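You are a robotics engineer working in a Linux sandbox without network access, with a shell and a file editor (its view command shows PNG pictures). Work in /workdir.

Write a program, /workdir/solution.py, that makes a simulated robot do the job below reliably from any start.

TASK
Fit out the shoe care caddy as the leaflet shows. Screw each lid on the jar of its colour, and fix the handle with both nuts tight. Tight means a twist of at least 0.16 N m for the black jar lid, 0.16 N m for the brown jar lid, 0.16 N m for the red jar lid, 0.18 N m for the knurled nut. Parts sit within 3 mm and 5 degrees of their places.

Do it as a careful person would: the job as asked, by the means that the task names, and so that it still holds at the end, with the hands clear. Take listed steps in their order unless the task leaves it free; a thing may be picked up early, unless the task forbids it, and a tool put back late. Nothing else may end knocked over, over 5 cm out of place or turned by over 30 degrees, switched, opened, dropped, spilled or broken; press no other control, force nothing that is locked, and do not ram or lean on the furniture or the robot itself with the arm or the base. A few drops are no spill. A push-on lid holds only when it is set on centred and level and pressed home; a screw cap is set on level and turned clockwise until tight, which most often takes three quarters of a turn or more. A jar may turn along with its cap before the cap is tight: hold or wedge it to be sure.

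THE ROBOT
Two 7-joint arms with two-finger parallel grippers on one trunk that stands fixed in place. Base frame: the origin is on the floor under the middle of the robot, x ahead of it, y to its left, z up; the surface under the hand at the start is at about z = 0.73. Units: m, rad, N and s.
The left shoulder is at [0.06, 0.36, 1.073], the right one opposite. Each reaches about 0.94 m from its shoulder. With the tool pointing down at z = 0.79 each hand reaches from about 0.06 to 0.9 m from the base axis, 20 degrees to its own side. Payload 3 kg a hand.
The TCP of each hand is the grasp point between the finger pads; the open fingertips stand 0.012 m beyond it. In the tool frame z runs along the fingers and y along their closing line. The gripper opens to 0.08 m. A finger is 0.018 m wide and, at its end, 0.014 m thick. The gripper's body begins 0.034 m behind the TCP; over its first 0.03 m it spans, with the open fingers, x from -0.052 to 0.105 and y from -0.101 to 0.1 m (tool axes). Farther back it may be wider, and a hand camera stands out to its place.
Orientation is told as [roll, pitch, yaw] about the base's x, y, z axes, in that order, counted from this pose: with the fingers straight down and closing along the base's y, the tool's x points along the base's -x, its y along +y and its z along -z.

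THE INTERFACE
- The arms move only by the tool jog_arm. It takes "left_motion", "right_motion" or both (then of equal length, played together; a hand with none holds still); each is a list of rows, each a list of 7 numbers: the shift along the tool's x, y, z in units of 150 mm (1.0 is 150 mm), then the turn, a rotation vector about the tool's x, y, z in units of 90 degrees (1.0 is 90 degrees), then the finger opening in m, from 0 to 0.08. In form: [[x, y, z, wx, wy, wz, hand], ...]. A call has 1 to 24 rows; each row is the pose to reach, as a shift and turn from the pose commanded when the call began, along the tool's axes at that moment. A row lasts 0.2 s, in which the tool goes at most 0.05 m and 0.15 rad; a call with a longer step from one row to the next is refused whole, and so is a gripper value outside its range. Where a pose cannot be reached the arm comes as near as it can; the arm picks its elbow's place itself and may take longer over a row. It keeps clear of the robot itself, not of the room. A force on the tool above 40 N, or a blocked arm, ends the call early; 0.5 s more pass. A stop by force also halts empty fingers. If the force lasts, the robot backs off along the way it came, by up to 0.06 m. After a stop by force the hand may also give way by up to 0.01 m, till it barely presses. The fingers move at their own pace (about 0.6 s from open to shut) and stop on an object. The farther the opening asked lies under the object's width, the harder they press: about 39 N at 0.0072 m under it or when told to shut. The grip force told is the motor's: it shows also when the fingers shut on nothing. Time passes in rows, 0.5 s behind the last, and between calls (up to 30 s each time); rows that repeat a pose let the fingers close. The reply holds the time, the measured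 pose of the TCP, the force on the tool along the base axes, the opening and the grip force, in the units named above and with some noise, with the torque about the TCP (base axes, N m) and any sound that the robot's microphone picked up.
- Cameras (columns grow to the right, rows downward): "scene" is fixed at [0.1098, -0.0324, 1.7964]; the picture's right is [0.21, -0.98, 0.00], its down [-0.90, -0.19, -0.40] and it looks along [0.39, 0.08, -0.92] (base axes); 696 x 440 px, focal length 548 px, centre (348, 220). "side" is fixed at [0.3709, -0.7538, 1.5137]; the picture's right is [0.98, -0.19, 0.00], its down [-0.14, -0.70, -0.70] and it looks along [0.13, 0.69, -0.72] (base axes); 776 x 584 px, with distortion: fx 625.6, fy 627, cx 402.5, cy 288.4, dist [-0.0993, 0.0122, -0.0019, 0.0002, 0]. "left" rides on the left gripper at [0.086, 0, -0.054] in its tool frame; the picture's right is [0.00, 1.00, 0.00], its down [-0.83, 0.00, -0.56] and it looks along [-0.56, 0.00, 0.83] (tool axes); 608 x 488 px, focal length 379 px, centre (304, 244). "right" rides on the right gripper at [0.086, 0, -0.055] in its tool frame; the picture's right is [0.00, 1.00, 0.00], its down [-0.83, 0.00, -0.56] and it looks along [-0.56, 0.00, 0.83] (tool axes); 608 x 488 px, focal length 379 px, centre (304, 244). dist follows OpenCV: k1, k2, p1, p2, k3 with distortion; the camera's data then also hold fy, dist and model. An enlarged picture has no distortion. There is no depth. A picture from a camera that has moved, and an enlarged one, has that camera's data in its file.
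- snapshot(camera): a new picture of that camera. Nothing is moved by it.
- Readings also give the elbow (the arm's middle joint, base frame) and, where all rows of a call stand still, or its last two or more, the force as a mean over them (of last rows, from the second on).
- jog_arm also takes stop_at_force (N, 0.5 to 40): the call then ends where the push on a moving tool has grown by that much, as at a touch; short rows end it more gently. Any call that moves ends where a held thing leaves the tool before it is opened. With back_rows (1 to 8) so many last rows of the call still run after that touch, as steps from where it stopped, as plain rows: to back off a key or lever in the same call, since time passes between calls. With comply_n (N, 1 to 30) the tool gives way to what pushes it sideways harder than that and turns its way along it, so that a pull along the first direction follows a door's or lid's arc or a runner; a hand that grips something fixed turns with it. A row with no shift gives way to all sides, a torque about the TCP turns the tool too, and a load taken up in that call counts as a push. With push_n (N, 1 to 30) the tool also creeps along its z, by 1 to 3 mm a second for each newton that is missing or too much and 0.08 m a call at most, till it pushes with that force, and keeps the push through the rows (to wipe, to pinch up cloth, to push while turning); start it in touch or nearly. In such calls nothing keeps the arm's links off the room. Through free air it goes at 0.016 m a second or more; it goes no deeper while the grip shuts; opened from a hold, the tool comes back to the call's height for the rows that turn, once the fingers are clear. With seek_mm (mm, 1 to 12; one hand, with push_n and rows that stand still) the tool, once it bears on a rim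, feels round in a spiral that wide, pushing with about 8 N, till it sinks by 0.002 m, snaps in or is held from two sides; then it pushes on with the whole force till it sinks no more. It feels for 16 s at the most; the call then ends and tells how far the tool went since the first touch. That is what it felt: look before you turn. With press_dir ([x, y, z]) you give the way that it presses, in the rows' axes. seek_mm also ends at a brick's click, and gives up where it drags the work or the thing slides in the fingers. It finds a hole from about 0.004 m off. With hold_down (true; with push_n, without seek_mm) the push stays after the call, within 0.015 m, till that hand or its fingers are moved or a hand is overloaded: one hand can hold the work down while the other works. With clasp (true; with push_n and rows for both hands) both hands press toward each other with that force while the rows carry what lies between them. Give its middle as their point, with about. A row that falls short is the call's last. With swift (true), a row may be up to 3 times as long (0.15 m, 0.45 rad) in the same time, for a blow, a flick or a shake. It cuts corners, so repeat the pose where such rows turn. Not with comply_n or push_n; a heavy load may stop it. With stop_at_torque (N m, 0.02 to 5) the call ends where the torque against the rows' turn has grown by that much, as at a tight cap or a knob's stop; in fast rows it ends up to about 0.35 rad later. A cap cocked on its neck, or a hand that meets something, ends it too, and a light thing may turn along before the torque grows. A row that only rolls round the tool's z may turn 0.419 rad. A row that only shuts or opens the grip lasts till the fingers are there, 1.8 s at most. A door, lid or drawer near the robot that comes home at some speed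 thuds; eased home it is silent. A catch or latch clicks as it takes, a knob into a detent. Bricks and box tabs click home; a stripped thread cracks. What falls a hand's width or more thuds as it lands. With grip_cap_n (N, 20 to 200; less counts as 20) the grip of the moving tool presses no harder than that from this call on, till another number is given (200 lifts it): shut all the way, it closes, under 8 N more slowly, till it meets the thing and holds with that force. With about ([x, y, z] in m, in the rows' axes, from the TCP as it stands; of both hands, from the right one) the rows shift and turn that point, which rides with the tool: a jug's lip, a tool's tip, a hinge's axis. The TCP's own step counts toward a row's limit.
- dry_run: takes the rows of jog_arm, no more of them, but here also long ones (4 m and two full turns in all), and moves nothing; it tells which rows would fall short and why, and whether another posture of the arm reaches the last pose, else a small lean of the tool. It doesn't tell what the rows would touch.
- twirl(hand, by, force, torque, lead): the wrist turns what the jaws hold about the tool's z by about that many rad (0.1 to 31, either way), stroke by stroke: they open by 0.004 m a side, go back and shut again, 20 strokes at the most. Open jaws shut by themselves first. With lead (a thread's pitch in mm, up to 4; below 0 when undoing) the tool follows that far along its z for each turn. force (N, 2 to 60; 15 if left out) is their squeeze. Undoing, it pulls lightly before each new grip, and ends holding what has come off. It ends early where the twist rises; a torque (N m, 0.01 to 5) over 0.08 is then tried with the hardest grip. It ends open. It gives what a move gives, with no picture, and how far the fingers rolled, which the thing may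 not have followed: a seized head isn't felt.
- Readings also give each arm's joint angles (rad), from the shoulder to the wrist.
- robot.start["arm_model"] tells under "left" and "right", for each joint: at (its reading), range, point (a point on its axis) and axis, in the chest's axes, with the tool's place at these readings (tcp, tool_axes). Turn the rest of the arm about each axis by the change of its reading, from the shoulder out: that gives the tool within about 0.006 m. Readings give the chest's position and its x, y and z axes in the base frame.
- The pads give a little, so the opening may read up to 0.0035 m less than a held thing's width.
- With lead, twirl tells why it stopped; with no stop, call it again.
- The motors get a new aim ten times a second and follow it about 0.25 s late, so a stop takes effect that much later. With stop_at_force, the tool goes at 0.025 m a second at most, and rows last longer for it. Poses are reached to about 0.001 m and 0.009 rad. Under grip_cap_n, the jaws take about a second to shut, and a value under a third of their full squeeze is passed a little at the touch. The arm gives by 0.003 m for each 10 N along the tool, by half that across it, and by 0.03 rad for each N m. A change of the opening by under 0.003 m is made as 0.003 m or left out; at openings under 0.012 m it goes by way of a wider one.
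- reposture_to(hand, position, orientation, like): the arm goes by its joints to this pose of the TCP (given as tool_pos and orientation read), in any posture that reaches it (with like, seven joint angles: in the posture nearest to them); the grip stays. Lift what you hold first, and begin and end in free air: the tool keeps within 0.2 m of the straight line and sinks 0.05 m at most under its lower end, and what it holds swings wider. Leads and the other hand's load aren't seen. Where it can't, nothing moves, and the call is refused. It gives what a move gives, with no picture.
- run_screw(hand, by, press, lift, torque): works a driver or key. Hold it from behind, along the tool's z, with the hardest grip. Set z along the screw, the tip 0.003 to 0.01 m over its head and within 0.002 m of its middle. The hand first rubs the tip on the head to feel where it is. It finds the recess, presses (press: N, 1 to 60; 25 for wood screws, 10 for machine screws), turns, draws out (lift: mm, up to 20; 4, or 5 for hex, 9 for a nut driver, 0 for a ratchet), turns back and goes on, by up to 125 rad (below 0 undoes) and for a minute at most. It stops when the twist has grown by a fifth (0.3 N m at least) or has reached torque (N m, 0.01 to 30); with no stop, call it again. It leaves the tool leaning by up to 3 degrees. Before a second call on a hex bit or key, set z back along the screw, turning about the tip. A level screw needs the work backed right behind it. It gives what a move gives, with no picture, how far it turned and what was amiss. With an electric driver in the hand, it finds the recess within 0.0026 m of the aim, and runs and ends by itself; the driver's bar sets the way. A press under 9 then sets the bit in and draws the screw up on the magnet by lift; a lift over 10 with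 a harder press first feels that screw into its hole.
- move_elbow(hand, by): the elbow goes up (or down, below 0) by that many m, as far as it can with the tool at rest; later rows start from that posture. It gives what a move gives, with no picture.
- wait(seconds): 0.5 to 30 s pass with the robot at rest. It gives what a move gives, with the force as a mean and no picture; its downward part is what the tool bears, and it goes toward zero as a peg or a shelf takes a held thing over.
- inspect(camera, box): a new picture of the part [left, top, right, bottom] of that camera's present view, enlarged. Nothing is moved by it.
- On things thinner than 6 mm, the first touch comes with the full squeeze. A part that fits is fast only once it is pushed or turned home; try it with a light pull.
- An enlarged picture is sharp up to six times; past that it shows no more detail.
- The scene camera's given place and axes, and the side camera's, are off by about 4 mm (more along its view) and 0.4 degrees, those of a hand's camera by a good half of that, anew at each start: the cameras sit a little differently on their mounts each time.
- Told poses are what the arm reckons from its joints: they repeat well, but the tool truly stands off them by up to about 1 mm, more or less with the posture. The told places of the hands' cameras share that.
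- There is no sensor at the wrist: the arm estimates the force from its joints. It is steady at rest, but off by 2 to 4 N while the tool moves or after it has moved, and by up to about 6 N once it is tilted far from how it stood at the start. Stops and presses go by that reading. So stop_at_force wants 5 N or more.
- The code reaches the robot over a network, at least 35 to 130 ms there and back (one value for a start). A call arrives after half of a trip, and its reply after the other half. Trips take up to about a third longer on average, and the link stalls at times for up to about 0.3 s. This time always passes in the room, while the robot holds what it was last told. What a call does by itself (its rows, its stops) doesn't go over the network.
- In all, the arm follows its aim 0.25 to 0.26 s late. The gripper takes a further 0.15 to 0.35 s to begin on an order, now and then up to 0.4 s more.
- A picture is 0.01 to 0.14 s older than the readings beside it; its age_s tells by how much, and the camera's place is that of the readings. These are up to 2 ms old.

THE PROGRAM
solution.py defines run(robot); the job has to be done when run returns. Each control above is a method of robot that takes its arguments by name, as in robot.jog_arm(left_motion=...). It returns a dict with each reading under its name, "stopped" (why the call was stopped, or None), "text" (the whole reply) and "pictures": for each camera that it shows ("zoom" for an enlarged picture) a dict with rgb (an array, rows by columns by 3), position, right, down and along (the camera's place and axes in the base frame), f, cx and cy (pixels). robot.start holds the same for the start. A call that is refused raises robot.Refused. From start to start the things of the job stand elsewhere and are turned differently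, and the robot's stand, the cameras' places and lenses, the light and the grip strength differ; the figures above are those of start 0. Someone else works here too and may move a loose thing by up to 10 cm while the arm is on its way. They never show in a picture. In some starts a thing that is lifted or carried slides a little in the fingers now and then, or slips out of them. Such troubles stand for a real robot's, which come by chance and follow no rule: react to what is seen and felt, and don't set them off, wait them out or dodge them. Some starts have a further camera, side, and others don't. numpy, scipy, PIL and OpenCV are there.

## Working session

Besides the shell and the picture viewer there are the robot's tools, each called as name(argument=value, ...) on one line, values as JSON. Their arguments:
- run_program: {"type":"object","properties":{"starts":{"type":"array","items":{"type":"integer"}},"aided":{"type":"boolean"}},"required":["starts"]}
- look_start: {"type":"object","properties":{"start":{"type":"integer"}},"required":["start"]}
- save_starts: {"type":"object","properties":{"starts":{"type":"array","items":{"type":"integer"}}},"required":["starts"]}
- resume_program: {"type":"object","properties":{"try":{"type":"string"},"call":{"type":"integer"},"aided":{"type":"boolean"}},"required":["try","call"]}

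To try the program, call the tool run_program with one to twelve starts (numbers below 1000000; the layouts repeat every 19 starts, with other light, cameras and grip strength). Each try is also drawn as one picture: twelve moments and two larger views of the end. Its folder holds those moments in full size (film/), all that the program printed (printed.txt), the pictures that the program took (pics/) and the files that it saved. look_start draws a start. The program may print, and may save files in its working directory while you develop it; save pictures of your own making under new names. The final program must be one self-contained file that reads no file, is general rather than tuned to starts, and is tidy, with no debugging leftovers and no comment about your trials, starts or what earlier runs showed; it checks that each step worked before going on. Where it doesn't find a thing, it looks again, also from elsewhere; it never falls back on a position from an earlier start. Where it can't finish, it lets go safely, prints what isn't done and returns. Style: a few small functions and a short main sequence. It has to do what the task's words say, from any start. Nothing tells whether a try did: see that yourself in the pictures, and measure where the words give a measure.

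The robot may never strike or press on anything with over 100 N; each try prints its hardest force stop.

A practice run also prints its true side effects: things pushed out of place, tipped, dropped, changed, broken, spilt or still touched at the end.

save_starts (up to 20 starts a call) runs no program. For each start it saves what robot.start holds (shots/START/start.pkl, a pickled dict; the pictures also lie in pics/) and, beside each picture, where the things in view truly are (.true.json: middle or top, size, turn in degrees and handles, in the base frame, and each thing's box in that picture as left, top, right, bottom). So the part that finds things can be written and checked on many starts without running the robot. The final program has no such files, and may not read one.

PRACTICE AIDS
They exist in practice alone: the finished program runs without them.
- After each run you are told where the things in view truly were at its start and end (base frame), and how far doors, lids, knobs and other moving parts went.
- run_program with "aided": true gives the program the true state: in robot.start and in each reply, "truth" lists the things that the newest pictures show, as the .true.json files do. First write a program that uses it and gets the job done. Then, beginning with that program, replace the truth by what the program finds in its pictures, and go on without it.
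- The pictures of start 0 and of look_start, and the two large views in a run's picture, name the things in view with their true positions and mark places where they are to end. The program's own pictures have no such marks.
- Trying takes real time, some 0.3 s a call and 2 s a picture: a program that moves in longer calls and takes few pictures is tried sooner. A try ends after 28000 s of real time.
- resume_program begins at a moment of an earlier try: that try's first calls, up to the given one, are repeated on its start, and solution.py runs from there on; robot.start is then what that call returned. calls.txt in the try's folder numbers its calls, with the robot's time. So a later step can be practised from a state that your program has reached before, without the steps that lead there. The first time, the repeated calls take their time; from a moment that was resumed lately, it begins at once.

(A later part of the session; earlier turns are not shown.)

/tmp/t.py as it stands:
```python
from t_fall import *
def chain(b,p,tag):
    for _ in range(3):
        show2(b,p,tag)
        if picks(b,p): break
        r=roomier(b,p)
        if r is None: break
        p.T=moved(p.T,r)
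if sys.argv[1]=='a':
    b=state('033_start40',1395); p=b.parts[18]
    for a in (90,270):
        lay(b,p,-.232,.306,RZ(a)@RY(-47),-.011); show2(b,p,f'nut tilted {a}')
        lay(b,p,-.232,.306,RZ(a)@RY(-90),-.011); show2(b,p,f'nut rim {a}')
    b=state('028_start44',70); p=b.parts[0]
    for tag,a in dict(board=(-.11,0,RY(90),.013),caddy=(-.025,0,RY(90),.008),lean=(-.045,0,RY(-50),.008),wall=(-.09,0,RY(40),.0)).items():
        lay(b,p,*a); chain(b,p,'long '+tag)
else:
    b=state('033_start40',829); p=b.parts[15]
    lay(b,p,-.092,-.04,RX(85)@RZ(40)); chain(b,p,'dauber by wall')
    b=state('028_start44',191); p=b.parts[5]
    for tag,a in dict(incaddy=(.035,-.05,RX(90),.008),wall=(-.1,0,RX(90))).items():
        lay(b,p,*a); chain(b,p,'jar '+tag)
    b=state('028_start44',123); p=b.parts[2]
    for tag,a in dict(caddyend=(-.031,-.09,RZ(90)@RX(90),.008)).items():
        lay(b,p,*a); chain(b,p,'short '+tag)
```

```bash
cd /workdir; ls; ls dev src; cat dev/mk.sh; wc -l src/*.py; diff -r /tmp/src_042 src
```

```text
__pycache__
dev
pics
runs
shots
solution.py
src
start0
truth_all.txt
dev:
ba.py
ba_caddy.py
ba_caddy2.py
ba_caddy3.py
board.py
cache_0.pkl
cache_1.pkl
cache_10.pkl
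cache_11.pkl
cache_13.pkl
cache_14.pkl
cache_15.pkl
cache_16.pkl
cache_17.pkl
cache_2.pkl
cache_3.pkl
cache_4.pkl
cache_5.pkl
cache_6.pkl
cache_7.pkl
cache_8.pkl
cache_9.pkl
dims.py
dims2.py
dims3.py
dims4.py
dims5.py
dims6.py
drop.txt
e_cal.pkl
e_right0.npy
ed.py
fing.py
geo.py
grid.py
lab.py
lg.sh
lib0.py
ln.sh
lsq.py
mk.sh
mount.py
mount2.py
new_find.py
pics.py
sheet.py
slides.py
spread.py
t1.py
t_arch.py
t_b128.py
t_b128b.py
t_b128c.py
t_b128d.py
t_bcol.py
t_caddy.py
t_cal.py
t_case.py
t_close.py
t_col.py
t_crown.py
t_fall.py
t_find.py
t_find2.py
t_find3.py
t_find4.py
t_held.py
t_held2.py
t_held3.py
t_held4.py
t_held5.py
t_ik.py
t_iou.py
t_n122.py
t_nut.py
t_nut2.py
t_nuts.py
t_plan.py
t_room.py
t_route.py
t_show.py
t_spot.py
t_surv.py
tail_cal.py
tail_data.py
tail_drop.py
tail_log.py
tail_skip.py
tail_stop.py
tail_survey.py
tail_sv2.py
tail_tight.py
tail_x0.py
tail_x1.py
tail_x2.py
tail_x3.py

src:
a_arm.py
b_shapes.py
c_parts.py
d_vision.py
e_hand.py
f_find.py
g_plan.py
h_bench.py
i_steps.py
#!/bin/bash
cd /workdir; cat src/*.py $(for t in "$@"; do echo dev/tail_$t.py; done) > solution.py; python3 -m py_compile solution.py && echo ok
  179 src/a_arm.py
  115 src/b_shapes.py
  122 src/c_parts.py
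  125 src/d_vision.py
  108 src/e_hand.py
  272 src/f_find.py
  219 src/g_plan.py
  214 src/h_bench.py
  387 src/i_steps.py
 1741 total
diff -r /tmp/src_042/c_parts.py src/c_parts.py
41a42
> BRISTLES = np.mgrid[-10:11:20, -60:61:10, 8:9].reshape(3, -1).T / 1000
89c90
<         self.T, self.sure, self.inside = None, False, False
---
>         self.T, self.origin, self.sure, self.inside = None, None, False, False
diff -r /tmp/src_042/d_vision.py src/d_vision.py
43a44,47
>     def darkness(self, points):
>         """How dark the picture is at these points, from 0 to 1."""
>         return np.exp(-(self.sample(self.pixels(points)).mean(-1) / (0.4 * self.levels[0][::8, ::8].mean())) ** 2)
> 
diff -r /tmp/src_042/f_find.py src/f_find.py
17c17
<     """What the views agree on in space: level grids, one over the other, of edges in eight directions and of tints."""
---
>     """What the views agree on in space: level grids, one over the other, of edges in eight directions, of darkness and of tints."""
26c26
<         total, count = np.zeros((8 + len(TINTS), *self.size), np.float32), 0.3
---
>         total, count = np.zeros((9 + len(TINTS), *self.size), np.float32), 0.3
32c32,33
<                 total += seen * np.array([*self.directions(view, points), *(likeness(tints, tint) for tint in TINTS.values())])
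---
>                 total += seen * np.array([*self.directions(view, points), view.darkness(points[::2, ::2]),
>                                           *(likeness(tints, tint) for tint in TINTS.values())])
50,53c51,54
<     def votes(self, shape, yaws, tint):
<         """For an upright shape turned by each yaw, the cells that speak for it: their grid, layer, x and y, from under its middle."""
<         index = shape.contour(shape.middle + UP)
<         index = index[np.abs(shape.tangents[index, 2]) < 0.6]
---
>     def votes(self, shape, yaws, tint, lying):
>         """For a shape so lying and turned by each yaw, the cells that speak for it: their grid, layer, x and y, from under its middle."""
>         index = shape.contour(shape.middle + lying[2])
>         index = index[np.abs(shape.tangents[index] @ lying[2]) < 0.6]
55c56,57
<         points, tangents = np.vstack([shape.points[index], np.repeat(shape.crown, 2 * bool(tint), 0)]), shape.tangents[index]
---
>         marks = np.repeat(shape.crown, 2 * bool(tint), 0) if lying[2, 2] > 0.5 else BRISTLES
>         points, tangents = np.vstack([shape.points[index], marks]), shape.tangents[index] @ lying.T
57c59
<             T = resting(shape, turn(UP * yaw))
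---
>             T = resting(shape, turn(UP * yaw) @ lying)
59c61
<             grids = np.r_[grids, [8 + list(TINTS.values()).index(tint) for _ in points[len(index):]]]
---
>             grids = np.r_[grids, np.full(len(marks), 8 + [None, *TINTS.values()].index(tint))]
62,63c64,65
<     def search(self, shape, yaws, floors, tint=None):
<         """Poses, best first, for an upright shape turned by one of the yaws and standing on one of the lowest layers."""
---
>     def search(self, shape, yaws, floors, tint=None, lying=np.eye(3)):
>         """Poses, best first, for a shape so lying, turned by one of the yaws and resting on one of the lowest layers."""
65c67,68
<         volume = np.pad(self.volume(floors + 1 + int(shape.high[2] / self.LAYER)), ((0, 0), (0, 1), (rim, rim), (rim, rim)))
---
>         volume = self.volume(floors + 1 + int(np.ptp(shape.cloud @ lying[2]) / self.LAYER))
>         volume = np.pad(volume, ((0, 0), (0, 1), (rim, rim), (rim, rim)))
67c70
<         for T, votes in self.votes(shape, yaws, tint):
---
>         for T, votes in self.votes(shape, yaws, tint, lying):
104c107,109
<     """How well edges and colour bear out the part near a guess (0 to 1; less if tilted or in few views), and its pose."""
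---
>     """How well edges and colour bear out the part near a guess (0 to 1), and its pose. The first of the `others` is the caddy.
> 
>     A pose counts less if it is tilted, sunk into the table or in few views."""
114c119,122
<     return 0.0 if spacing(part.shape, T, others) < -0.003 else share - min(3 * (1 - T[2, 2]), 0.03), T
---
>     if part.shape is BRUSH and T[2, 2] < 0.7 and views:
>         share *= 1 if np.median([view.darkness(place(T, BRISTLES)) for view in views]) > 0.3 else 0.55
>     sunk = others[0][1][2, 3] - 0.013 - place(T, part.shape.cloud)[:, 2].min()
>     return 0.0 if spacing(part.shape, T, others) < -0.003 else share - min(3 * (1 - T[2, 2]), 0.03) - 25 * max(sunk, 0), T
132,133c140,141
< def locate(part, sweep, others):
<     """The best score and pose for a part that stands about upright."""
---
> def locate(part, sweep, others, roll=0.0):
>     """The best score and pose for a part that stands about upright, or for the brush rolled over by this angle."""
135c143
<     guesses = (T for T in sweep.search(part.shape, yaws, 3, part.tint) if spacing(part.shape, T, others) > -0.006)
---
>     guesses = (T for T in sweep.search(part.shape, yaws, 3, part.tint, turn([0, roll, 0])) if spacing(part.shape, T, others) > -0.006)
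diff -r /tmp/src_042/h_bench.py src/h_bench.py
94a95,99
>     def fixture(self, part, score, T):
>         """Whether the survey's views bear a pose out about as well, although the part was elsewhere then."""
>         return (part.origin is not None and np.linalg.norm(place(T, part.shape.middle) - part.origin) > 2 * part.shape.radius
>                 and judge(part, T, self.right.surveyed + self.left.surveyed, [(CADDY, self.board)])[0] > score - 0.1)
> 
101c106,107
<         found = [judge(part, T, views, apart) for T in (guess, self.goal(part))] + [locate(part, self.sweep(views, x, y, reach), others)]
---
>         sweep, rolls = self.sweep(views, x, y, reach), np.arange(4 if part.shape is BRUSH else 1) * np.pi / 2
>         found = [judge(part, T, views, apart) for T in (guess, self.goal(part))] + [locate(part, sweep, others, roll) for roll in rolls]
108c114,115
<         found = [merit(score, T) for score, T in found if score > 0.2 and spacing(part.shape, T, self.obstacles()[:2]) > -0.004]
---
>         found = [merit(score, T) for score, T in found
>                  if score > 0.2 and spacing(part.shape, T, self.obstacles()[:2]) > -0.004 and not self.fixture(part, score, T)]
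113c120
<         return max(score, best[0]) if views[0].former else best[0], best[1]
---
>         return 0.0 if self.fixture(part, *best) else max(score, best[0]) if views[0].former else best[0], best[1]
diff -r /tmp/src_042/i_steps.py src/i_steps.py
36a37,38
>     if part.origin is None:
>         part.origin = place(part.T, part.shape.middle)
```

```bash
cd /workdir; cat src/a_arm.py src/b_shapes.py src/c_parts.py
```

```text
"""Fits out the shoe care caddy: dividers, jars, lids, sponge, brush, dauber block, daubers, handle and nuts.

Every part is found by fitting a model of its edges to pictures from the hand cameras. It is measured again in the
fingers and after it is let go; a part that is lost or badly placed is searched for and taken anew."""

import collections
import contextlib
import copy
import functools
import itertools

import cv2
import numpy as np
from scipy.ndimage import maximum_filter
from scipy.optimize import least_squares
from scipy.spatial.transform import Rotation

UP = np.array([0.0, 0.0, 1.0])
DOWN = np.diag([-1.0, 1.0, -1.0])
TOP = 0.741


class Trouble(Exception):
    """A step did not work out."""


def first(items):
    return items[0]


def turn(vector):
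    return cv2.Rodrigues(np.asarray(vector, float))[0]


def turn_of(matrix):
    return Rotation.from_matrix(matrix).as_rotvec()


def unit(v):
    return v / np.maximum(np.linalg.norm(v, axis=-1, keepdims=True), 1e-12)


def pose(position, rotation=np.eye(3)):
    T = np.eye(4)
    T[:3, :3], T[:3, 3] = rotation, position
    return T


def place(T, points):
    return np.asarray(points, float) @ T[:3, :3].T + T[:3, 3]


def inv(T):
    return pose(-T[:3, :3].T @ T[:3, 3], T[:3, :3].T)


def moved(T, shift):
    return pose(T[:3, 3] + shift, T[:3, :3])


def about(point, vector):
    """The motion that turns things about a point."""
    return pose(point - turn(vector) @ point, turn(vector))


def tilt(T):
    return np.arccos(np.clip(T[2, 2], -1, 1))


def levelled(T, point):
    """The pose set upright, turned about one of its own points."""
    return about(place(T, point), unit(np.cross(T[:3, 2], UP)) * tilt(T)) @ T


def heading(T):
    """The yaw of a tool pose."""
    return np.arctan2(-T[0, 1], T[1, 1])


def downward(yaw, pitch=0.0):
    """Tool axes with the fingers down; pitch turns the camera's view towards the vertical."""
    return turn(UP * yaw) @ turn([0, pitch, 0]) @ DOWN


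class Arm:
    def __init__(self, robot, side):
        self.robot, self.side = robot, side
        model = robot.start["arm_model"][side]
        chest = pose(robot.start["chest position"], np.array(robot.start["chest axes"]).T)
        self.q0, self.range = np.array(model["at"]), np.array(model["range"])
        self.points = place(chest, model["point"])
        self.axes = unit(np.array(model["axis"]) @ chest[:3, :3].T)
        self.tool0 = chest @ pose(model["tcp"], np.array(model["tool_axes"]).T)
        self.sign = np.sign(self.axes[0, 2])
        self.jaws, self.offset = 0.08, np.eye(4)
        self.read(robot.start)

    def read(self, reply):
        self.reply = reply
        angles = Rotation.from_euler("xyz", reply[self.side + "_orientation"])
        self.told = pose(reply[self.side + "_tool_pos"], angles.as_matrix() @ DOWN)
        self.T = self.aim = self.told @ self.offset
        self.q = np.array(reply[self.side + "_joint angles"])
        self.opening = reply[self.side + "_opening"]
        self.force = np.array(reply[self.side + "_force"])
        return reply

    def chain(self, q):
        T, points, axes = np.eye(4), [], []
        for point, axis, angle in zip(self.points, self.axes, q - self.q0):
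            points.append(place(T, point))
            axes.append(T[:3, :3] @ axis)
            R = turn(axis * angle)
            T = T @ pose(point - R @ point, R)
        return T @ self.tool0, np.array(points), np.array(axes)

    def posture(self, goal):
        """Joint angles for a tool pose and how awkward they are (inf: out of reach).

        The elbow stays up; where the arm has to fold too far, it swings to the robot's right."""
        offset = goal[:3, 3] - self.points[0]
        if np.linalg.norm(offset - 0.21 * goal[:3, 2]) > 0.81:
            return self.q, np.inf
        bearing = np.arctan2(offset[1], offset[0])
        low, high = self.range[:, 0] + 0.12, self.range[:, 1] - 0.12
        low[3], high[3] = 0.6, self.range[3, 1] - 0.03
        roll = (self.sign * (bearing - heading(goal)) - low[6] + 0.28) % (2 * np.pi) + low[6] - 0.28
        near = np.clip((0.32 - np.hypot(*offset[:2])) / 0.1, 0, 1)
        rest = np.array([self.sign * bearing, 0.0, 0.0, 2.2, 0.0, 1.0, roll])
        rest += near * np.array([0.6 * self.sign, -0.9, -0.8 * self.sign, 0.5, -0.6 * self.sign, 0, 0])
        weight = np.array([0.3, 0.02, 1.0, 0.02, 0.5, 0.02, 0.02])

        def misses(q):
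            T = self.chain(q)[0]
            return np.r_[300 * (T[:3, 3] - goal[:3, 3]), 100 * turn_of(T[:3, :3] @ goal[:3, :3].T), weight * (q - rest)]

        def slopes(q):
            T, points, axes = self.chain(q)
            return np.vstack([300 * np.cross(axes, T[:3, 3] - points).T, 100 * axes.T, np.diag(weight)])

        fit = least_squares(misses, np.clip(rest, low + 0.01, high - 0.01), slopes, bounds=(low, high), max_nfev=60)
        if np.linalg.norm(fit.fun[:6]) > 0.3:
            return fit.x, np.inf
        room = np.minimum(fit.x - low, high - fit.x)
        return fit.x, np.linalg.norm(fit.fun[6:]) + np.sum(np.clip(0.25 - room, 0, None)) + near + 3 * max(abs(fit.x[2]) - 0.9, 0)

    def jog(self, goals, jaws=None, step=0.04, angle=0.14, rest=0, exact=False, **options):
        """Straight moves through tool poses, with one opening or one for each; returns why the arm stopped, if it did.

        The moves count from where the tool is; if `exact`, from where it was told to be, which differs under load."""
        goals = np.reshape(goals, (-1, 4, 4))
        path = [(self.aim if exact else self.T, self.jaws)]
        for goal, self.jaws in zip(goals, np.broadcast_to(self.jaws if jaws is None else jaws, len(goals)).tolist()):
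            start = path[-1][0]
            shift, swing = goal[:3, 3] - start[:3, 3], turn_of(goal[:3, :3] @ start[:3, :3].T)
            count = int(np.ceil(max(np.linalg.norm(shift) / step, np.linalg.norm(swing) / angle, 1)))
            path += [(pose(start[:3, 3] + shift * s, turn(swing * s) @ start[:3, :3]), self.jaws) for s in np.arange(1, count + 1) / count]
        path += [path[-1]] * rest
        aim = self.aim @ inv(path[0][0]) @ path[-1][0]
        for begin in range(0, len(path) - 1, 24):
            rows = [(inv(path[begin][0]) @ T, opening) for T, opening in path[begin + 1:begin + 25]]
            rows = [[*(T[:3, 3] / 0.15).tolist(), *(turn_of(T[:3, :3]) / (np.pi / 2)).tolist(), opening] for T, opening in rows]
            if self.read(self.robot.jog_arm(**{self.side + "_motion": rows}, **options))["stopped"]:
                return self.reply["stopped"]
        self.aim = pose(aim[:3, 3], turn(turn_of(aim[:3, :3])))
        return None

    def swing(self, goal):
        """Go to a pose in free air by the joints, ending in the planned posture."""
        q, cost = self.posture(goal)
        if not np.isfinite(cost):
            raise Trouble(f"the {self.side} hand cannot reach {goal[:3, 3].round(3)}")
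        angles = Rotation.from_matrix(goal[:3, :3] @ DOWN).as_euler("xyz")
        self.read(self.robot.reposture_to(hand=self.side, position=goal[:3, 3].tolist(), orientation=angles.tolist(), like=q.tolist()))

    def arc(self, goal):
        """Tool poses from here to a goal, the way round that the joints allow."""
        end = self.posture(goal)[0]
        return [self.T, *(self.chain(self.q + share * (end - self.q))[0] for share in np.arange(1, 24) / 24), goal]


# ---------------------------------------------------------------- shapes (mm in, metres out)

def outline(length, width, radius=0.0):
    """A rectangle with rounded corners, anticlockwise; with the full radius, a circle."""
    count = 1 if radius == 0 else 12 if radius > 23 else 8 if radius > 7 else 4
    angles = (np.arange(4 * count) + 0.5) * np.pi / (2 * count)
    ways = np.c_[np.cos(angles), np.sin(angles)]
    return np.sign(ways) * [length / 2 - radius, width / 2 - radius] + ways * radius / np.cos(np.pi / (4 * count))


def disc(diameter):
    return outline(diameter, diameter, diameter / 2)


def at_height(points, z, at=(0, 0)):
    return np.c_[points + at, np.full(len(points), z)] / 1000


class Solid:
    """A convex body through outlines that lie one over the other."""

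    def __init__(self, *levels):
        after = np.roll(np.arange(len(levels[0])), -1)
        bands = [unit(np.cross(low[after] - low, high - low)) for low, high in zip(levels, levels[1:])]
        faces = [np.tile(-UP, (len(after), 1)), *bands, np.tile(UP, (len(after), 1))]
        self.corners = np.vstack(levels)
        self.normals = np.unique(np.vstack(faces).round(5), axis=0)
        self.offsets = (self.corners @ self.normals.T).max(0)
        self.middle = self.corners.mean(0)
        self.radius = np.linalg.norm(self.corners - self.middle, axis=1).max()
        self.edges = [edge for level, under, over in zip(levels, faces, faces[1:]) for edge in zip(level, level[after], under, over)]
        self.edges += [edge for low, high, band in zip(levels, levels[1:], bands)
                       for edge in zip(low[after], high[after], band, band[after])]

    def distance(self, points):
        return (points @ self.normals.T - self.offsets).max(-1)

    def hides(self, points, eye):
        depth = points @ self.normals.T - self.offsets + 0.0002
        slope = (eye - points) @ self.normals.T
        cross = -depth / np.where(np.abs(slope) < 1e-9, 1e-9, slope)
        enter, leave = np.where(slope < -1e-9, cross, 0).max(1), np.where(slope >= -1e-9, cross, 1).min(1)
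        return np.maximum(enter, 0) < np.minimum(leave, 1)


def prism(low, z0, z1, at=(0, 0), high=None):
    return Solid(at_height(low, z0, at), at_height(low if high is None else high, z1, at))


def turned(*profile):
    """A round body from pairs of diameter and height."""
    return Solid(*(at_height(disc(profile[1][0]) * diameter / profile[1][0], z) for diameter, z in profile))


def box(x0, x1, y0, y1, z0, z1):
    return prism(outline(abs(x1 - x0), abs(y1 - y0)), z0, z1, ((x0 + x1) / 2, (y0 + y1) / 2))


def ring(points, z, at=(0, 0), facing=1):
    """A line drawn on a face that looks up (1), down (-1) or outwards (0)."""
    corners = at_height(points, z, at)
    ends = np.roll(corners, -1, 0)
    normals = unit(np.cross(ends - corners, UP)) if facing == 0 else np.tile(UP * facing, (len(corners), 1))
    return list(zip(corners, ends, normals, normals))


class Shape:
    """Solids and the points along their edges. `plain` solids hide and obstruct, but show no clean edge.

    Its colour is taken at the `crown`: a circle so many mm across and so many mm under its top."""

    def __init__(self, solids, rings=(), plain=(), spacing=0.003, crown=(14, 0)):
        self.solids = [*solids, *plain]
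        rows = []
        for owner, edges in [(solid, solid.edges) for solid in self.solids] + [(None, line) for line in rings]:
            for a, b, one, other in edges:
                count = max(1, round(np.linalg.norm(b - a) / spacing))
                points = a + (np.arange(count)[:, None] + 0.5) / count * (b - a)
                clean = np.full(count, owner not in plain and np.linalg.norm(b - a) > 0.0005)
                for solid in solids:
                    clean &= (solid.distance(points) > 0.00005) | (solid is owner) | (owner is None)
                rows.append(np.c_[points, np.tile(np.r_[unit(b - a), one, other], (count, 1)), clean])
        rows = np.vstack(rows)
        corners = np.vstack([solid.corners for solid in self.solids])
        self.cloud = np.vstack([corners, rows[np.unique((rows[:, :3] / 0.004).round(), axis=0, return_index=True)[1], :3]])
        self.points, self.tangents, self.one, self.other = np.split(rows[rows[:, 12] > 0, :12], 4, axis=1)
        self.sharp = np.sum(self.one * self.other, 1) < 0.85
        self.sharp |= np.all(self.one == self.other, 1)
        self.low, self.high = corners.min(0), corners.max(0)
        self.middle = (self.low + self.high) / 2
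        self.radius = np.linalg.norm(corners - self.middle, axis=1).max()
        self.core = np.array([solid.middle for solid in self.solids])
        self.top = self.cloud[self.cloud[:, 2] > self.high[2] - 0.001]
        self.crown = at_height(disc(crown[0]), 1000 * self.high[2] - crown[1])[::2]

    def gap(self, points, limit):
        """How far the nearest of the points stays outside, up to `limit`."""
        points = points[np.all((points > self.low - limit) & (points < self.high + limit), 1)]
        return min([limit] + [solid.distance(points).min() for solid in self.solids if len(points)])

    def hides(self, points, eye):
        hidden = np.zeros(len(points), bool)
        rays = unit(points - eye)
        for solid in self.solids:
            near = ~hidden & (np.linalg.norm(np.cross(rays, solid.middle - eye), axis=1) < solid.radius)
            hidden[near] = solid.hides(points[near], eye)
        return hidden

    def contour(self, eye):
        """Indices of the edge points that show from a place given in the shape's own frame."""
        one, other = (np.sum(normals * (eye - self.points), 1) > 0 for normals in (self.one, self.other))
        index = np.flatnonzero((one != other) | (one & self.sharp))
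        return index[~self.hides(self.points[index], eye)]


def caddy_shape():
    """Origin under its middle, x to the back, y to the left."""
    solids, plain = [box(7.3, 62.6, 30.5, 35.5, 8, 39.5)], [box(-71.2, 71.2, -151.2, 151.2, 0, 8)]
    for side in (-1, 1):
        end = (0, side * 143.4)
        solids += [box(side * 62.6, side * 71.2, -135.6, 135.6, 0, 40), prism(outline(142.4, 15.6), 0, 40, end),
                   prism(outline(67.2, 15.6), 40, 75.2, end, outline(37.4, 15.6)),
                   prism(outline(37.4, 15.6), 75.2, 118.2, end, outline(30, 15.6)), prism(disc(5.6), 118.2, 142.2, end)]
        solids += [box(x - 1.5, x + 1.5, side * 131.6, side * 135.6, 8, 38) for x in (-0.4, 8.4)]
    solids += [box(-62.6, -58.6, y + rib - 1.5, y + rib + 1.5, 8, 38) for y in (-69, 0, 69) for rib in (-4.4, 4.4)]
    return Shape(solids, plain=plain, spacing=0.004)


@functools.cache
def fingers(opening):
    """Both fingers in the tool frame; the opening in whole mm."""
    solids = []
    for side in (-1, 1):
        slabs = [at_height(outline(width, thick), z, (0, side * (opening + thick) / 2))
                 for z, width, thick in ((-34, 21, 26), (-9, 18, 17), (TIP * 1000, 18, 14))]
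        solids += [Solid(*slabs[:2]), Solid(*slabs[1:])]
    return Shape(solids)


TIP = 0.012
PALM = Shape([Solid(*(at_height(outline(*size), z) for z, size in ((-105, (64, 204, 20)), (-64, (48, 206, 20)), (-34, (38, 204, 18))))),
              box(-52, -25, -20, 20, -85, -47), box(74, 110, -13, 13, -85, -47), box(25, 80, -6, 6, -95, -68),
              prism(disc(100), -310, -105)], spacing=0.005)
CADDY = caddy_shape()
LONG = Shape([prism(outline(5, 269.5), 0, 44)]
             + [box(-6.4, -2.5, y + rib - 1.4, y + rib + 1.4, 0, 30) for y in (-69, 0, 69) for rib in (-4.4, 4.4)])
SHORT = Shape([prism(outline(62.6, 5), 0, 44)], spacing=0.002)
JAR = Shape([turned((51, 0), (54.7, 2.2), (54.7, 35.7)), prism(disc(49), 35.7, 50)],
            [ring(disc(43.6), 50), ring(disc(54.8), 6, facing=0), ring(disc(54.8), 32, facing=0)])
LID = Shape([turned((56.3, 0), (54, 13.9))], [ring(disc(51.5), 0, facing=-1)])
SPONGE = Shape([prism(outline(56, 56, 8.5), 0, 48)], [ring(outline(56, 56, 8.5), 22.5, facing=0)])
SQUEEZED = Shape([prism(outline(56, 36.5, 8.5), 0, 48)], [ring(outline(56, 36.5, 8.5), 22.5, facing=0)])
BRUSH = Shape([Solid(*(at_height(outline(48 - cut, 156 - cut, 18 - cut / 2), z) for z, cut in ((24, 0), (41, 0), (45, 8))))],
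              plain=[prism(outline(40, 144, 14), 0, 24)])
BRISTLES = np.mgrid[-10:11:20, -60:61:10, 8:9].reshape(3, -1).T / 1000
BLOCK = Shape([prism(outline(48.2, 94), 0, 44)], [ring(disc(12.8), 44, (0, y)) for y in (-33, 0, 33)])
DAUBER = Shape([turned((8.6, 0), (11.6, 2), (11.6, 72)), turned((6, 66.2), (22.7, 74.5), (22.7, 81))], plain=[prism(disc(21), 81, 96)],
               spacing=0.002, crown=(8, 6))
TIPPED = Shape(DAUBER.solids[:2], 4 * [ring(disc(11.6), 2, facing=0)], DAUBER.solids[2:], spacing=0.002)  # its tip counts more
HANDLE = Shape([prism(outline(25.8, 310.6), 0, 14)], [ring(disc(7.6), 7 + 7 * up, (0, y), up) for y in (-143.4, 143.4) for up in (-1, 1)])
NUT = Shape([turned((25.2, 5.7), (25.2, 14.4), (22, 16)), prism(disc(14.6), 0, 5.7)], [ring(disc(6.2), 16), ring(disc(6.2), 0, facing=-1)],
            spacing=0.002, crown=(18, 5))
BOARD = Shape([box(-214, 106, -390, 390, -11, 0)], spacing=0.004)
RACKS = Shape([box(-194, -166, -355, -205, 0, 25), box(-112, -78, -302, -192, 0, 13), box(-138, -112, -110, -88, 0, 13), box(-138, -112, 88, 110, 0, 13)])
WALLS = [box(170, 600, -900, 900, 530, 900), box(-600, 600, 580, 900, -11, 900)]
ROOM = Shape([prism(outline(240, 540), -11, 260, (280, 215), outline(90, 540) + [75, 0]), *WALLS], spacing=0.1)
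TABLE = Shape([box(-260, 600, -900, 640, -60, -11), *WALLS], spacing=0.1)
TINTS = {"black": (-0.15, 0.28), "brown": (0.25, -0.02), "red": (0.85, 0.35), "sponge": (-0.7, 0.87), "nut": (0.08, -0.8)}
Hold = collections.namedtuple("Hold", "cost T width gape")


def from_above(height, width, yaws=(0,), leans=(0,), shifts=((0, 0),)):
    """Holds with the fingertips reaching down to this height on a part."""
    return [Hold(2 * abs(lean) + np.hypot(x, y) / 50, pose([x / 1000, y / 1000, height / 1000 + TIP * np.cos(lean) + 0.009 * abs(np.sin(lean))],
                                                           downward(yaw, lean)), width / 1000, (width + 14) / 1000)
            for yaw in yaws for lean in leans for x, y in shifts]


def all_round(axis, width, *centres):
    """Holds from every side that close along the part's x, y or z axis (0, 1, 2) on one of these points.

    The fingertips reach well past the point, just past it, or with a corner only."""
    frames = [turn(np.cross([0, 1, 0], np.eye(3)[axis]) * np.pi / 2) @ downward(yaw, lean)
              for yaw in (0, np.pi) for lean in np.arange(24) * np.pi / 12]
    return [Hold(1 + 0.004 * np.hypot(*centre[:2]) + 0.05 * (10 - bite + abs(side)),
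                 pose(np.array(centre) / 1000, R) @ pose([side / 1000, 0, bite / 1000 - TIP]), width / 1000, (width + 8) / 1000)
            for centre in centres for R in frames for side, bite in ((0, 10), (0, 5), (0, 1.5), (8, 1), (-8, 1))]


class Part:
    """A thing to be fitted. It looks the same after a turn by 1 / `sides`, and belongs at `spot` in the caddy's frame.

    One of its `holds` takes it to `drop` mm over that spot, or till it touches; the `spare` ones serve when it lies badly.
    It counts as in place within `slack` mm, and as seen where more than the share `proof` of its edges show."""

    def __init__(self, name, shape, sides, spot, drop, slack, holds, spare, on=None):
        self.name, self.shape, self.sides, self.holds, self.spare, self.on = name, shape, sides, holds, spare, on
        self.tint = TINTS.get(name.split()[0])
        self.turns = [pose([0, 0, 0], turn(UP * 2 * np.pi * k / sides)) for k in range(sides)]
        if shape in (SHORT, HANDLE):
            self.turns += [about(shape.middle, [np.pi, 0, 0]) @ S for S in self.turns]
        self.spot, self.drop, self.slack = pose(np.array(spot) / 1000), drop / 1000, slack / 1000
        self.T, self.origin, self.sure, self.inside = None, None, False, False
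        self.proof = 0.5 if shape is DAUBER else 0.62


def kit():
    """The parts in the order of the leaflet."""
    across, leans, along = (np.pi / 2,), (0, -0.2, 0.2, -0.4, 0.4), [(0, 0), (0, -12), (0, 12)]

    def bar(width, height, z, *ys):
        return all_round(0, width, *((0, y, z) for y in ys)) + all_round(2, height, *((0, y, height / 2) for y in ys))

    jars = [Part(f"{colour} jar", JAR, 24, (-30.5, y, 8), 4, 5, from_above(41, 49, leans=leans),
                 all_round(1, 55, (0, 0, 12), (0, 0, 27)) + all_round(2, 50, (22, 0, 25)))
            for colour, y in (("black", 103.5), ("brown", 34.5), ("red", -34.5))]
    block = Part("dauber block", BLOCK, 2, (34.5, 85.5, 8), 9, 1.5, from_above(36, 48, across, leans, along), bar(48, 44, 22, 0, 25))
    return [Part("long divider", LONG, 1, (4, 0, 8), -1.5, 2.5, from_above(32, 5, (np.pi / 2, -np.pi / 2)),
                 bar(5, 44, 8, -100, -35, 35, 100) + bar(5, 44, 38, 0) + all_round(0, 5, *((0, y, 36) for y in (-100, -35, 35, 100)))),
            *(Part("short divider", SHORT, 2, (-30.5, y, 8), -1.5, 2.5,
                   from_above(30, 5, (0,), (0, -0.15, 0.15), [(x, 0) for x in (0, -8, -14, 8, 14)]),
                   all_round(0, 63, (0, 0, 10), (0, 0, 22)) + all_round(2, 44, (0, 0, 22), (20, 0, 22))
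                   + all_round(1, 5, (0, 0, 8), (22, 0, 8), (22, 0, 22))) for y in (69, 0, -69)),
            *jars,
            *(Part(jar.name.replace("jar", "lid"), LID, 36, 1000 * jar.spot[:3, 3] + 38.7 * UP, 3.5, 1.8, from_above(7.5, 55),
                   all_round(1, 55, (0, 0, 7)) + all_round(2, 14, (22, 0, 7)), jar) for jar in jars),
            Part("sponge", SPONGE, 4, (-30.5, -103.5, 8), 7, 1.8, from_above(38, 56, leans=leans), all_round(1, 56, (0, 0, 16), (0, 0, 32))),
            Part("brush", BRUSH, 2, (34.5, -52.5, 8), 11, 1.8, from_above(34, 48, across, leans, along), bar(48, 45, 33, 0, 40)),
            block,
            *(Part(f"{colour} dauber", DAUBER, 24, (34.5, y, 20), -1.5, 2.2, from_above(72, 22, leans=leans),
                   all_round(1, 22, (0, 0, 78)) + all_round(1, 12, (0, 0, 25), (0, 0, 55)), block)
              for colour, y in (("black", 118.5), ("brown", 85.5), ("red", 52.5))),
            Part("handle", HANDLE, 2, (0, 0, 118.2), -1.5, 3, from_above(2, 26, across, leans), bar(26, 14, 7, 0, 60)),
            *(Part("nut", NUT, 24, (0, y, 132.2), 6.5, 3, from_above(5, 25), all_round(1, 25, (0, 0, 10), (0, 0, 13.5)) + all_round(2, 16, (0, 0, 8)))
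              for y in (143.4, -143.4))]
```

```bash
cd /workdir; cat src/d_vision.py src/e_hand.py
```

```text
# ---------------------------------------------------------------- seeing

MOUNT = pose([0.086, 0, -0.0547], Rotation.from_matrix([[0, -0.8266, -0.5628], [1, 0, 0], [0, -0.5628, 0.8266]]).as_matrix())


class View:
    """A picture with the pose of its camera; `screens` are shapes with poses that may hide things in it.

    `former` is an earlier view from the same pose, if there is one."""

    def __init__(self, picture, correction=np.eye(4), screens=(), wood=(0, 0)):
        axes = Rotation.from_matrix(np.c_[picture["right"], picture["down"], picture["along"]]).as_matrix()
        self.told = pose(picture["position"], axes)
        self.T = self.told @ correction
        self.f, self.centre = picture["f"], np.array([picture["cx"], picture["cy"]]) - 0.5
        self.size = np.array(picture["rgb"].shape[1::-1])
        self.levels = [cv2.GaussianBlur(picture["rgb"].astype(np.float32), (0, 0), 0.7)]
        self.screens, self.wood, self.former = list(screens), wood, None

    def on_tool(self, screens):
        """The same view, with further screens, in the frame of the hand that carries the camera."""
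        view, back = copy.copy(self), MOUNT @ inv(self.told)
        view.T, view.screens = back @ self.T, [(shape, back @ T) for shape, T in self.screens + screens]
        return view

    def pixels(self, points):
        local = place(inv(self.T), points)
        return self.centre + self.f * local[..., :2] / np.maximum(local[..., 2:], 1e-4)

    def sample(self, pixels, level=0):
        while len(self.levels) <= level:
            self.levels.append(cv2.pyrDown(self.levels[-1]))
        grid = np.clip(pixels / 2 ** level, -9, 9999).reshape(len(pixels), -1, 2).astype(np.float32)
        values = cv2.remap(self.levels[level], grid, None, cv2.INTER_CUBIC, borderMode=cv2.BORDER_REPLICATE)
        return values.reshape(*pixels.shape[:-1], 3)

    def tints(self, points):
        """Log ratios of red and of blue to green, less those of the wooden board."""
        logs = np.log(np.maximum(self.sample(self.pixels(points)), 0) + 4)
        return logs[..., ::2] - logs[..., 1:2] - np.float32(self.wood)

    def darkness(self, points):
        """How dark the picture is at these points, from 0 to 1."""
        return np.exp(-(self.sample(self.pixels(points)).mean(-1) / (0.4 * self.levels[0][::8, ::8].mean())) ** 2)

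    def shows(self, points, others=()):
        pixels = self.pixels(points)
        seen = np.all((pixels > 4) & (pixels < self.size - 5), 1)
        for shape, T in [*self.screens, *others]:
            seen[seen] = ~shape.hides(place(inv(T), points[seen]), place(inv(T), self.T[:3, 3]))
        return seen

    def edges(self, points, tangents, reach):
        """Look across predicted edges, about `reach` metres far, for the picture's own.

        Gives for each the plane through the camera and the edge found (its normal in the camera's axes)
        and how plain that edge is (0 to 1)."""
        pixels = self.pixels(points)
        along = unit(self.pixels(points + 1e-4 * tangents) - pixels)
        across = along[:, ::-1] * [-1, 1]
        span = max(reach * self.f / np.median(place(inv(self.T), points)[:, 2]), 1.2)
        level = int(np.clip(np.log2(span / 3), 0, 4))
        step = 2 ** level * (0.5 if span < 4 else 1)
        offsets = np.arange(-np.ceil(1.6 * span / step) - 2, np.ceil(1.6 * span / step) + 3) * step
        beside = np.array([-2, -1, 0, 1, 2]) * 2 ** level * 1.2
        values = self.sample(pixels[:, None, None] + offsets[:, None, None] * across[:, None, None]
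                             + beside[:, None] * along[:, None, None], level)
        profile = values.mean(2)
        slope = np.linalg.norm(profile[:, 2:] - profile[:, :-2], axis=2) * 2 ** level / (2 * step)
        askew = np.linalg.norm(values[:, 2:-2, 3:].mean(2) - values[:, 2:-2, :2].mean(2), axis=2) / 3.6
        before, peak, after, offsets = slope[:, :-2], slope[:, 1:-1], slope[:, 2:], offsets[2:-2]
        plain = peak ** 2 / (peak ** 2 + 4 * askew ** 2 + 3.0 ** 2) * (peak >= before) * (peak >= after)
        plain *= np.sqrt(peak / (peak.max(1, keepdims=True) + 1e-6))
        pick = np.arange(len(points)), np.argmax(plain * np.exp(-0.5 * (offsets / span) ** 2), 1)
        bend = np.minimum(before[pick] - 2 * peak[pick] + after[pick], -1e-6)
        away = offsets[pick[1]] + step * np.clip(0.5 * (before[pick] - after[pick]) / bend, -1, 1)
        found = (pixels + away[:, None] * across - self.centre) / self.f
        return np.c_[across, -np.sum(across * found, 1)], plain[pick]


def observe(shape, T, view, reach, others=()):
    """Edge points of a shape (in its own frame) and what the view shows for them; None if hardly any is in view."""
    index = shape.contour(place(inv(T), view.T[:3, 3]))
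    index = index[view.shows(place(T, shape.points[index]), others)]
    if len(index) < 6:
        return None
    return shape.points[index], *view.edges(place(T, shape.points[index]), shape.tangents[index] @ T[:3, :3].T, reach)


def fit(shape, guess, views, reach, spread, others=(), mount=None, hinge=None):
    """The pose near `guess` at which the shape's edges lie on those in the views, and the share of them that do.

    `spread` tells how far off the guess may be in place and in turn about the shape's point `hinge` (two numbers, or six).
    With `mount`, the like for the camera on its hand, the views are corrected as well."""
    T, share, slip, hinge = guess, 0.0, np.zeros(6), shape.middle if hinge is None else hinge
    stiffness = 1 / np.r_[np.repeat(spread, 6 // len(spread)), np.repeat(mount or (1e-9, 1e-9), 3)] ** 2
    for reach in np.geomspace(reach, 0.0004, 3 + int(1.5 * np.log2(reach / 0.0004))):
        seen = [(view, *found) for view in views for found in [observe(shape, T, view, reach, others)] if found]
        if not seen:
            return T, 0.0
        points, lines, plain = (np.concatenate([found[column] for found in seen]) for column in (1, 2, 3))
        for _ in range(4):
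            local = np.vstack([place(inv(view.T) @ T, spots) for view, spots, *_ in seen])
            planes = np.vstack([normals @ view.T[:3, :3].T for view, _, normals, _ in seen])
            noise = np.hypot(0.5 * local[:, 2] / np.hstack([np.full(len(spots), view.f) for view, spots, *_ in seen]), 0.00012)
            miss = np.sum(lines * local, 1)
            slopes = np.c_[planes, np.cross((points - hinge) @ T[:3, :3].T, planes), -lines, np.cross(lines, local)]
            weight = plain / (1 + (miss / np.maximum(0.6 * reach, 1.5 * noise)) ** 2) ** 2 / np.maximum(noise, reach / 2) ** 2 / 4
            gone = np.r_[place(T, hinge) - place(guess, hinge), turn_of(T[:3, :3] @ guess[:3, :3].T), slip]
            step = -np.linalg.solve(slopes.T @ (slopes * weight[:, None]) + np.diag(stiffness), slopes.T @ (weight * miss) + stiffness * gone)
            T, slip = moved(about(place(T, hinge), step[3:6]) @ T, step[:3]), slip + step[6:]
            for view in views if mount else ():
                view.T = view.T @ pose(step[6:9], turn(step[9:]))
        share = np.mean(np.minimum(1.5 * plain, 1) * np.exp(-0.5 * (miss / (2 * noise)) ** 2))
    return T, share


def refit(shape, guess, views, firm, free, others=(), hinge=None, motions=(np.eye(4),)):
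    """Fit with the `firm` spread, unless the `free` one, after one of the motions, makes the edges agree plainly better."""
    near, *far = (fit(shape, start, views, min(2 * spread[0], 0.006), spread, others, hinge=hinge)
                  for start, spread in [(guess, firm)] + [(motion @ guess, free) for motion in motions])
    far = max(far, key=lambda found: found[1])
    return far if far[1] > near[1] + (0.16 if shape in (DAUBER, SQUEEZED) else 0.07) else near


# ---------------------------------------------------------------- hands

ALOFT = 0.97
GIVE = 0.00033  # how far the arm yields along the tool, in m per N
PARKED = {"left": pose([0.42, 0.34, 1.25], DOWN), "right": pose([0.33, -0.66, 1.12], DOWN)}


def body(T, opening):
    """A hand as an obstacle."""
    return [(fingers(round(opening * 1000)), T), (PALM, T)]


def clearance(T, opening, obstacles, limit=0.012):
    """How near the hand at this pose comes to the obstacles (shapes with poses)."""
    least = limit
    for mine, _ in body(T, opening):
        for shape, S in obstacles:
            M = inv(T) @ S
            if np.linalg.norm(place(M, shape.middle) - mine.middle) < shape.radius + mine.radius + limit:
                least = shape.gap(place(inv(M), mine.cloud), mine.gap(place(M, shape.cloud), least))
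    return least


def vantage(target, distance, yaw, pitch):
    """The tool pose at which the target shows in the picture, clear of the fingers."""
    R = downward(yaw, pitch)
    return pose(target - R @ place(MOUNT, distance * unit(np.array([0, -0.12, 1]))), R)


def back(T, distance):
    return T @ pose([0, 0, -distance])


def at_least(T, height):
    return moved(T, UP * max(height - T[2, 3], 0))


class Hand(Arm):
    """An arm whose tool pose is kept in step with that of its camera; `held` is the pose of its load in the tool frame."""

    def __init__(self, robot, side):
        super().__init__(robot, side)
        self.correction, self.wood, self.surveyed, self.shunned = np.eye(4), (0, 0), [], []
        self.held, self.width = None, 0.0

    def travel(self, goal, jaws=None):
        """Take the empty hand up, across and down to a pose."""
        if self.T[2, 3] < ALOFT - 0.03 or jaws is not None:
            self.jog(at_least(self.T, ALOFT), jaws)
        try:
            self.swing(at_least(goal, ALOFT))
        except self.robot.Refused:
            self.swing(pose([0.52, self.points[0, 1] / 3, 1.05], DOWN))
            self.swing(at_least(goal, ALOFT))
        if self.reply["stopped"] or self.jog(goal, rest=1):
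            raise Trouble(f"the {self.side} arm was stopped on its way: {self.reply['stopped']}")

    def look(self):
        view = View(self.robot.snapshot(camera=self.side)["pictures"][self.side], self.correction, wood=self.wood)
        self.T = view.told @ inv(MOUNT)
        self.offset = inv(self.told) @ self.T
        view.screens = body(self.T, self.opening)[:1]
        return view

    def outlooks(self, target, distance, board):
        """Tool poses that show a place from several sides; where the arm cannot get to one, it leans more or stays farther off."""
        way = 1 if self.side == "right" else -1
        for yaw, pitch in ((-1.1, 0), (0, 0.5), (0, 0), (1.2, 0), (2.4, 0.1)):
            changes = itertools.product((1, 1.25), (pitch, 0.25, 0.7 - pitch / 5), (0, -0.3, 0.3))
            options = (at_least(vantage(target, far * distance, way * yaw + extra, lean), ALOFT - 0.02) for far, lean, extra in changes)
            yield from itertools.islice((T for T in options if clearance(T, 0.08, [(ROOM, board)]) > 0
                                         and self.posture(at_least(T, ALOFT))[1] < 2.5), 1)

    def look_round(self, target, distance, board):
        views = []
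        for goal in self.outlooks(target, distance, board):
            with contextlib.suppress(Trouble, self.robot.Refused):
                self.travel(goal)
                views.append(self.look())
                views[-1].screens.append((RACKS, board))
        return views

    def look_again(self):
        """The survey's views, taken anew."""
        views = []
        for former in self.surveyed:
            self.travel(former.told @ inv(MOUNT), None if views else 0.08)
            views.append(self.look())
            views[-1].former, views[-1].screens[1:] = former, former.screens[1:]
        return views

    def release(self, opening):
        """Open the fingers; first only just, so that what they held cannot spring aside."""
        ajar = self.opening + 0.002
        self.jog([self.T] * 3, [ajar, ajar, min(max(opening, ajar + 0.003), 0.08)], rest=1)

    def bearing(self, tare, push):
        """The pose to tell the hand so that it presses straight down with this force; `tare` is its reading in free air."""
        return moved(self.aim, GIVE * (self.force - tare - UP * push))

    def settle(self, goal, within=0.0002):
        """Creep up to a pose till the readings agree with it."""
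        for _ in range(3):
            self.jog(goal, rest=1)
            if np.linalg.norm(goal[:3, 3] - self.T[:3, 3]) < within and np.linalg.norm(turn_of(goal[:3, :3] @ self.T[:3, :3].T)) < 10 * within:
                break
```

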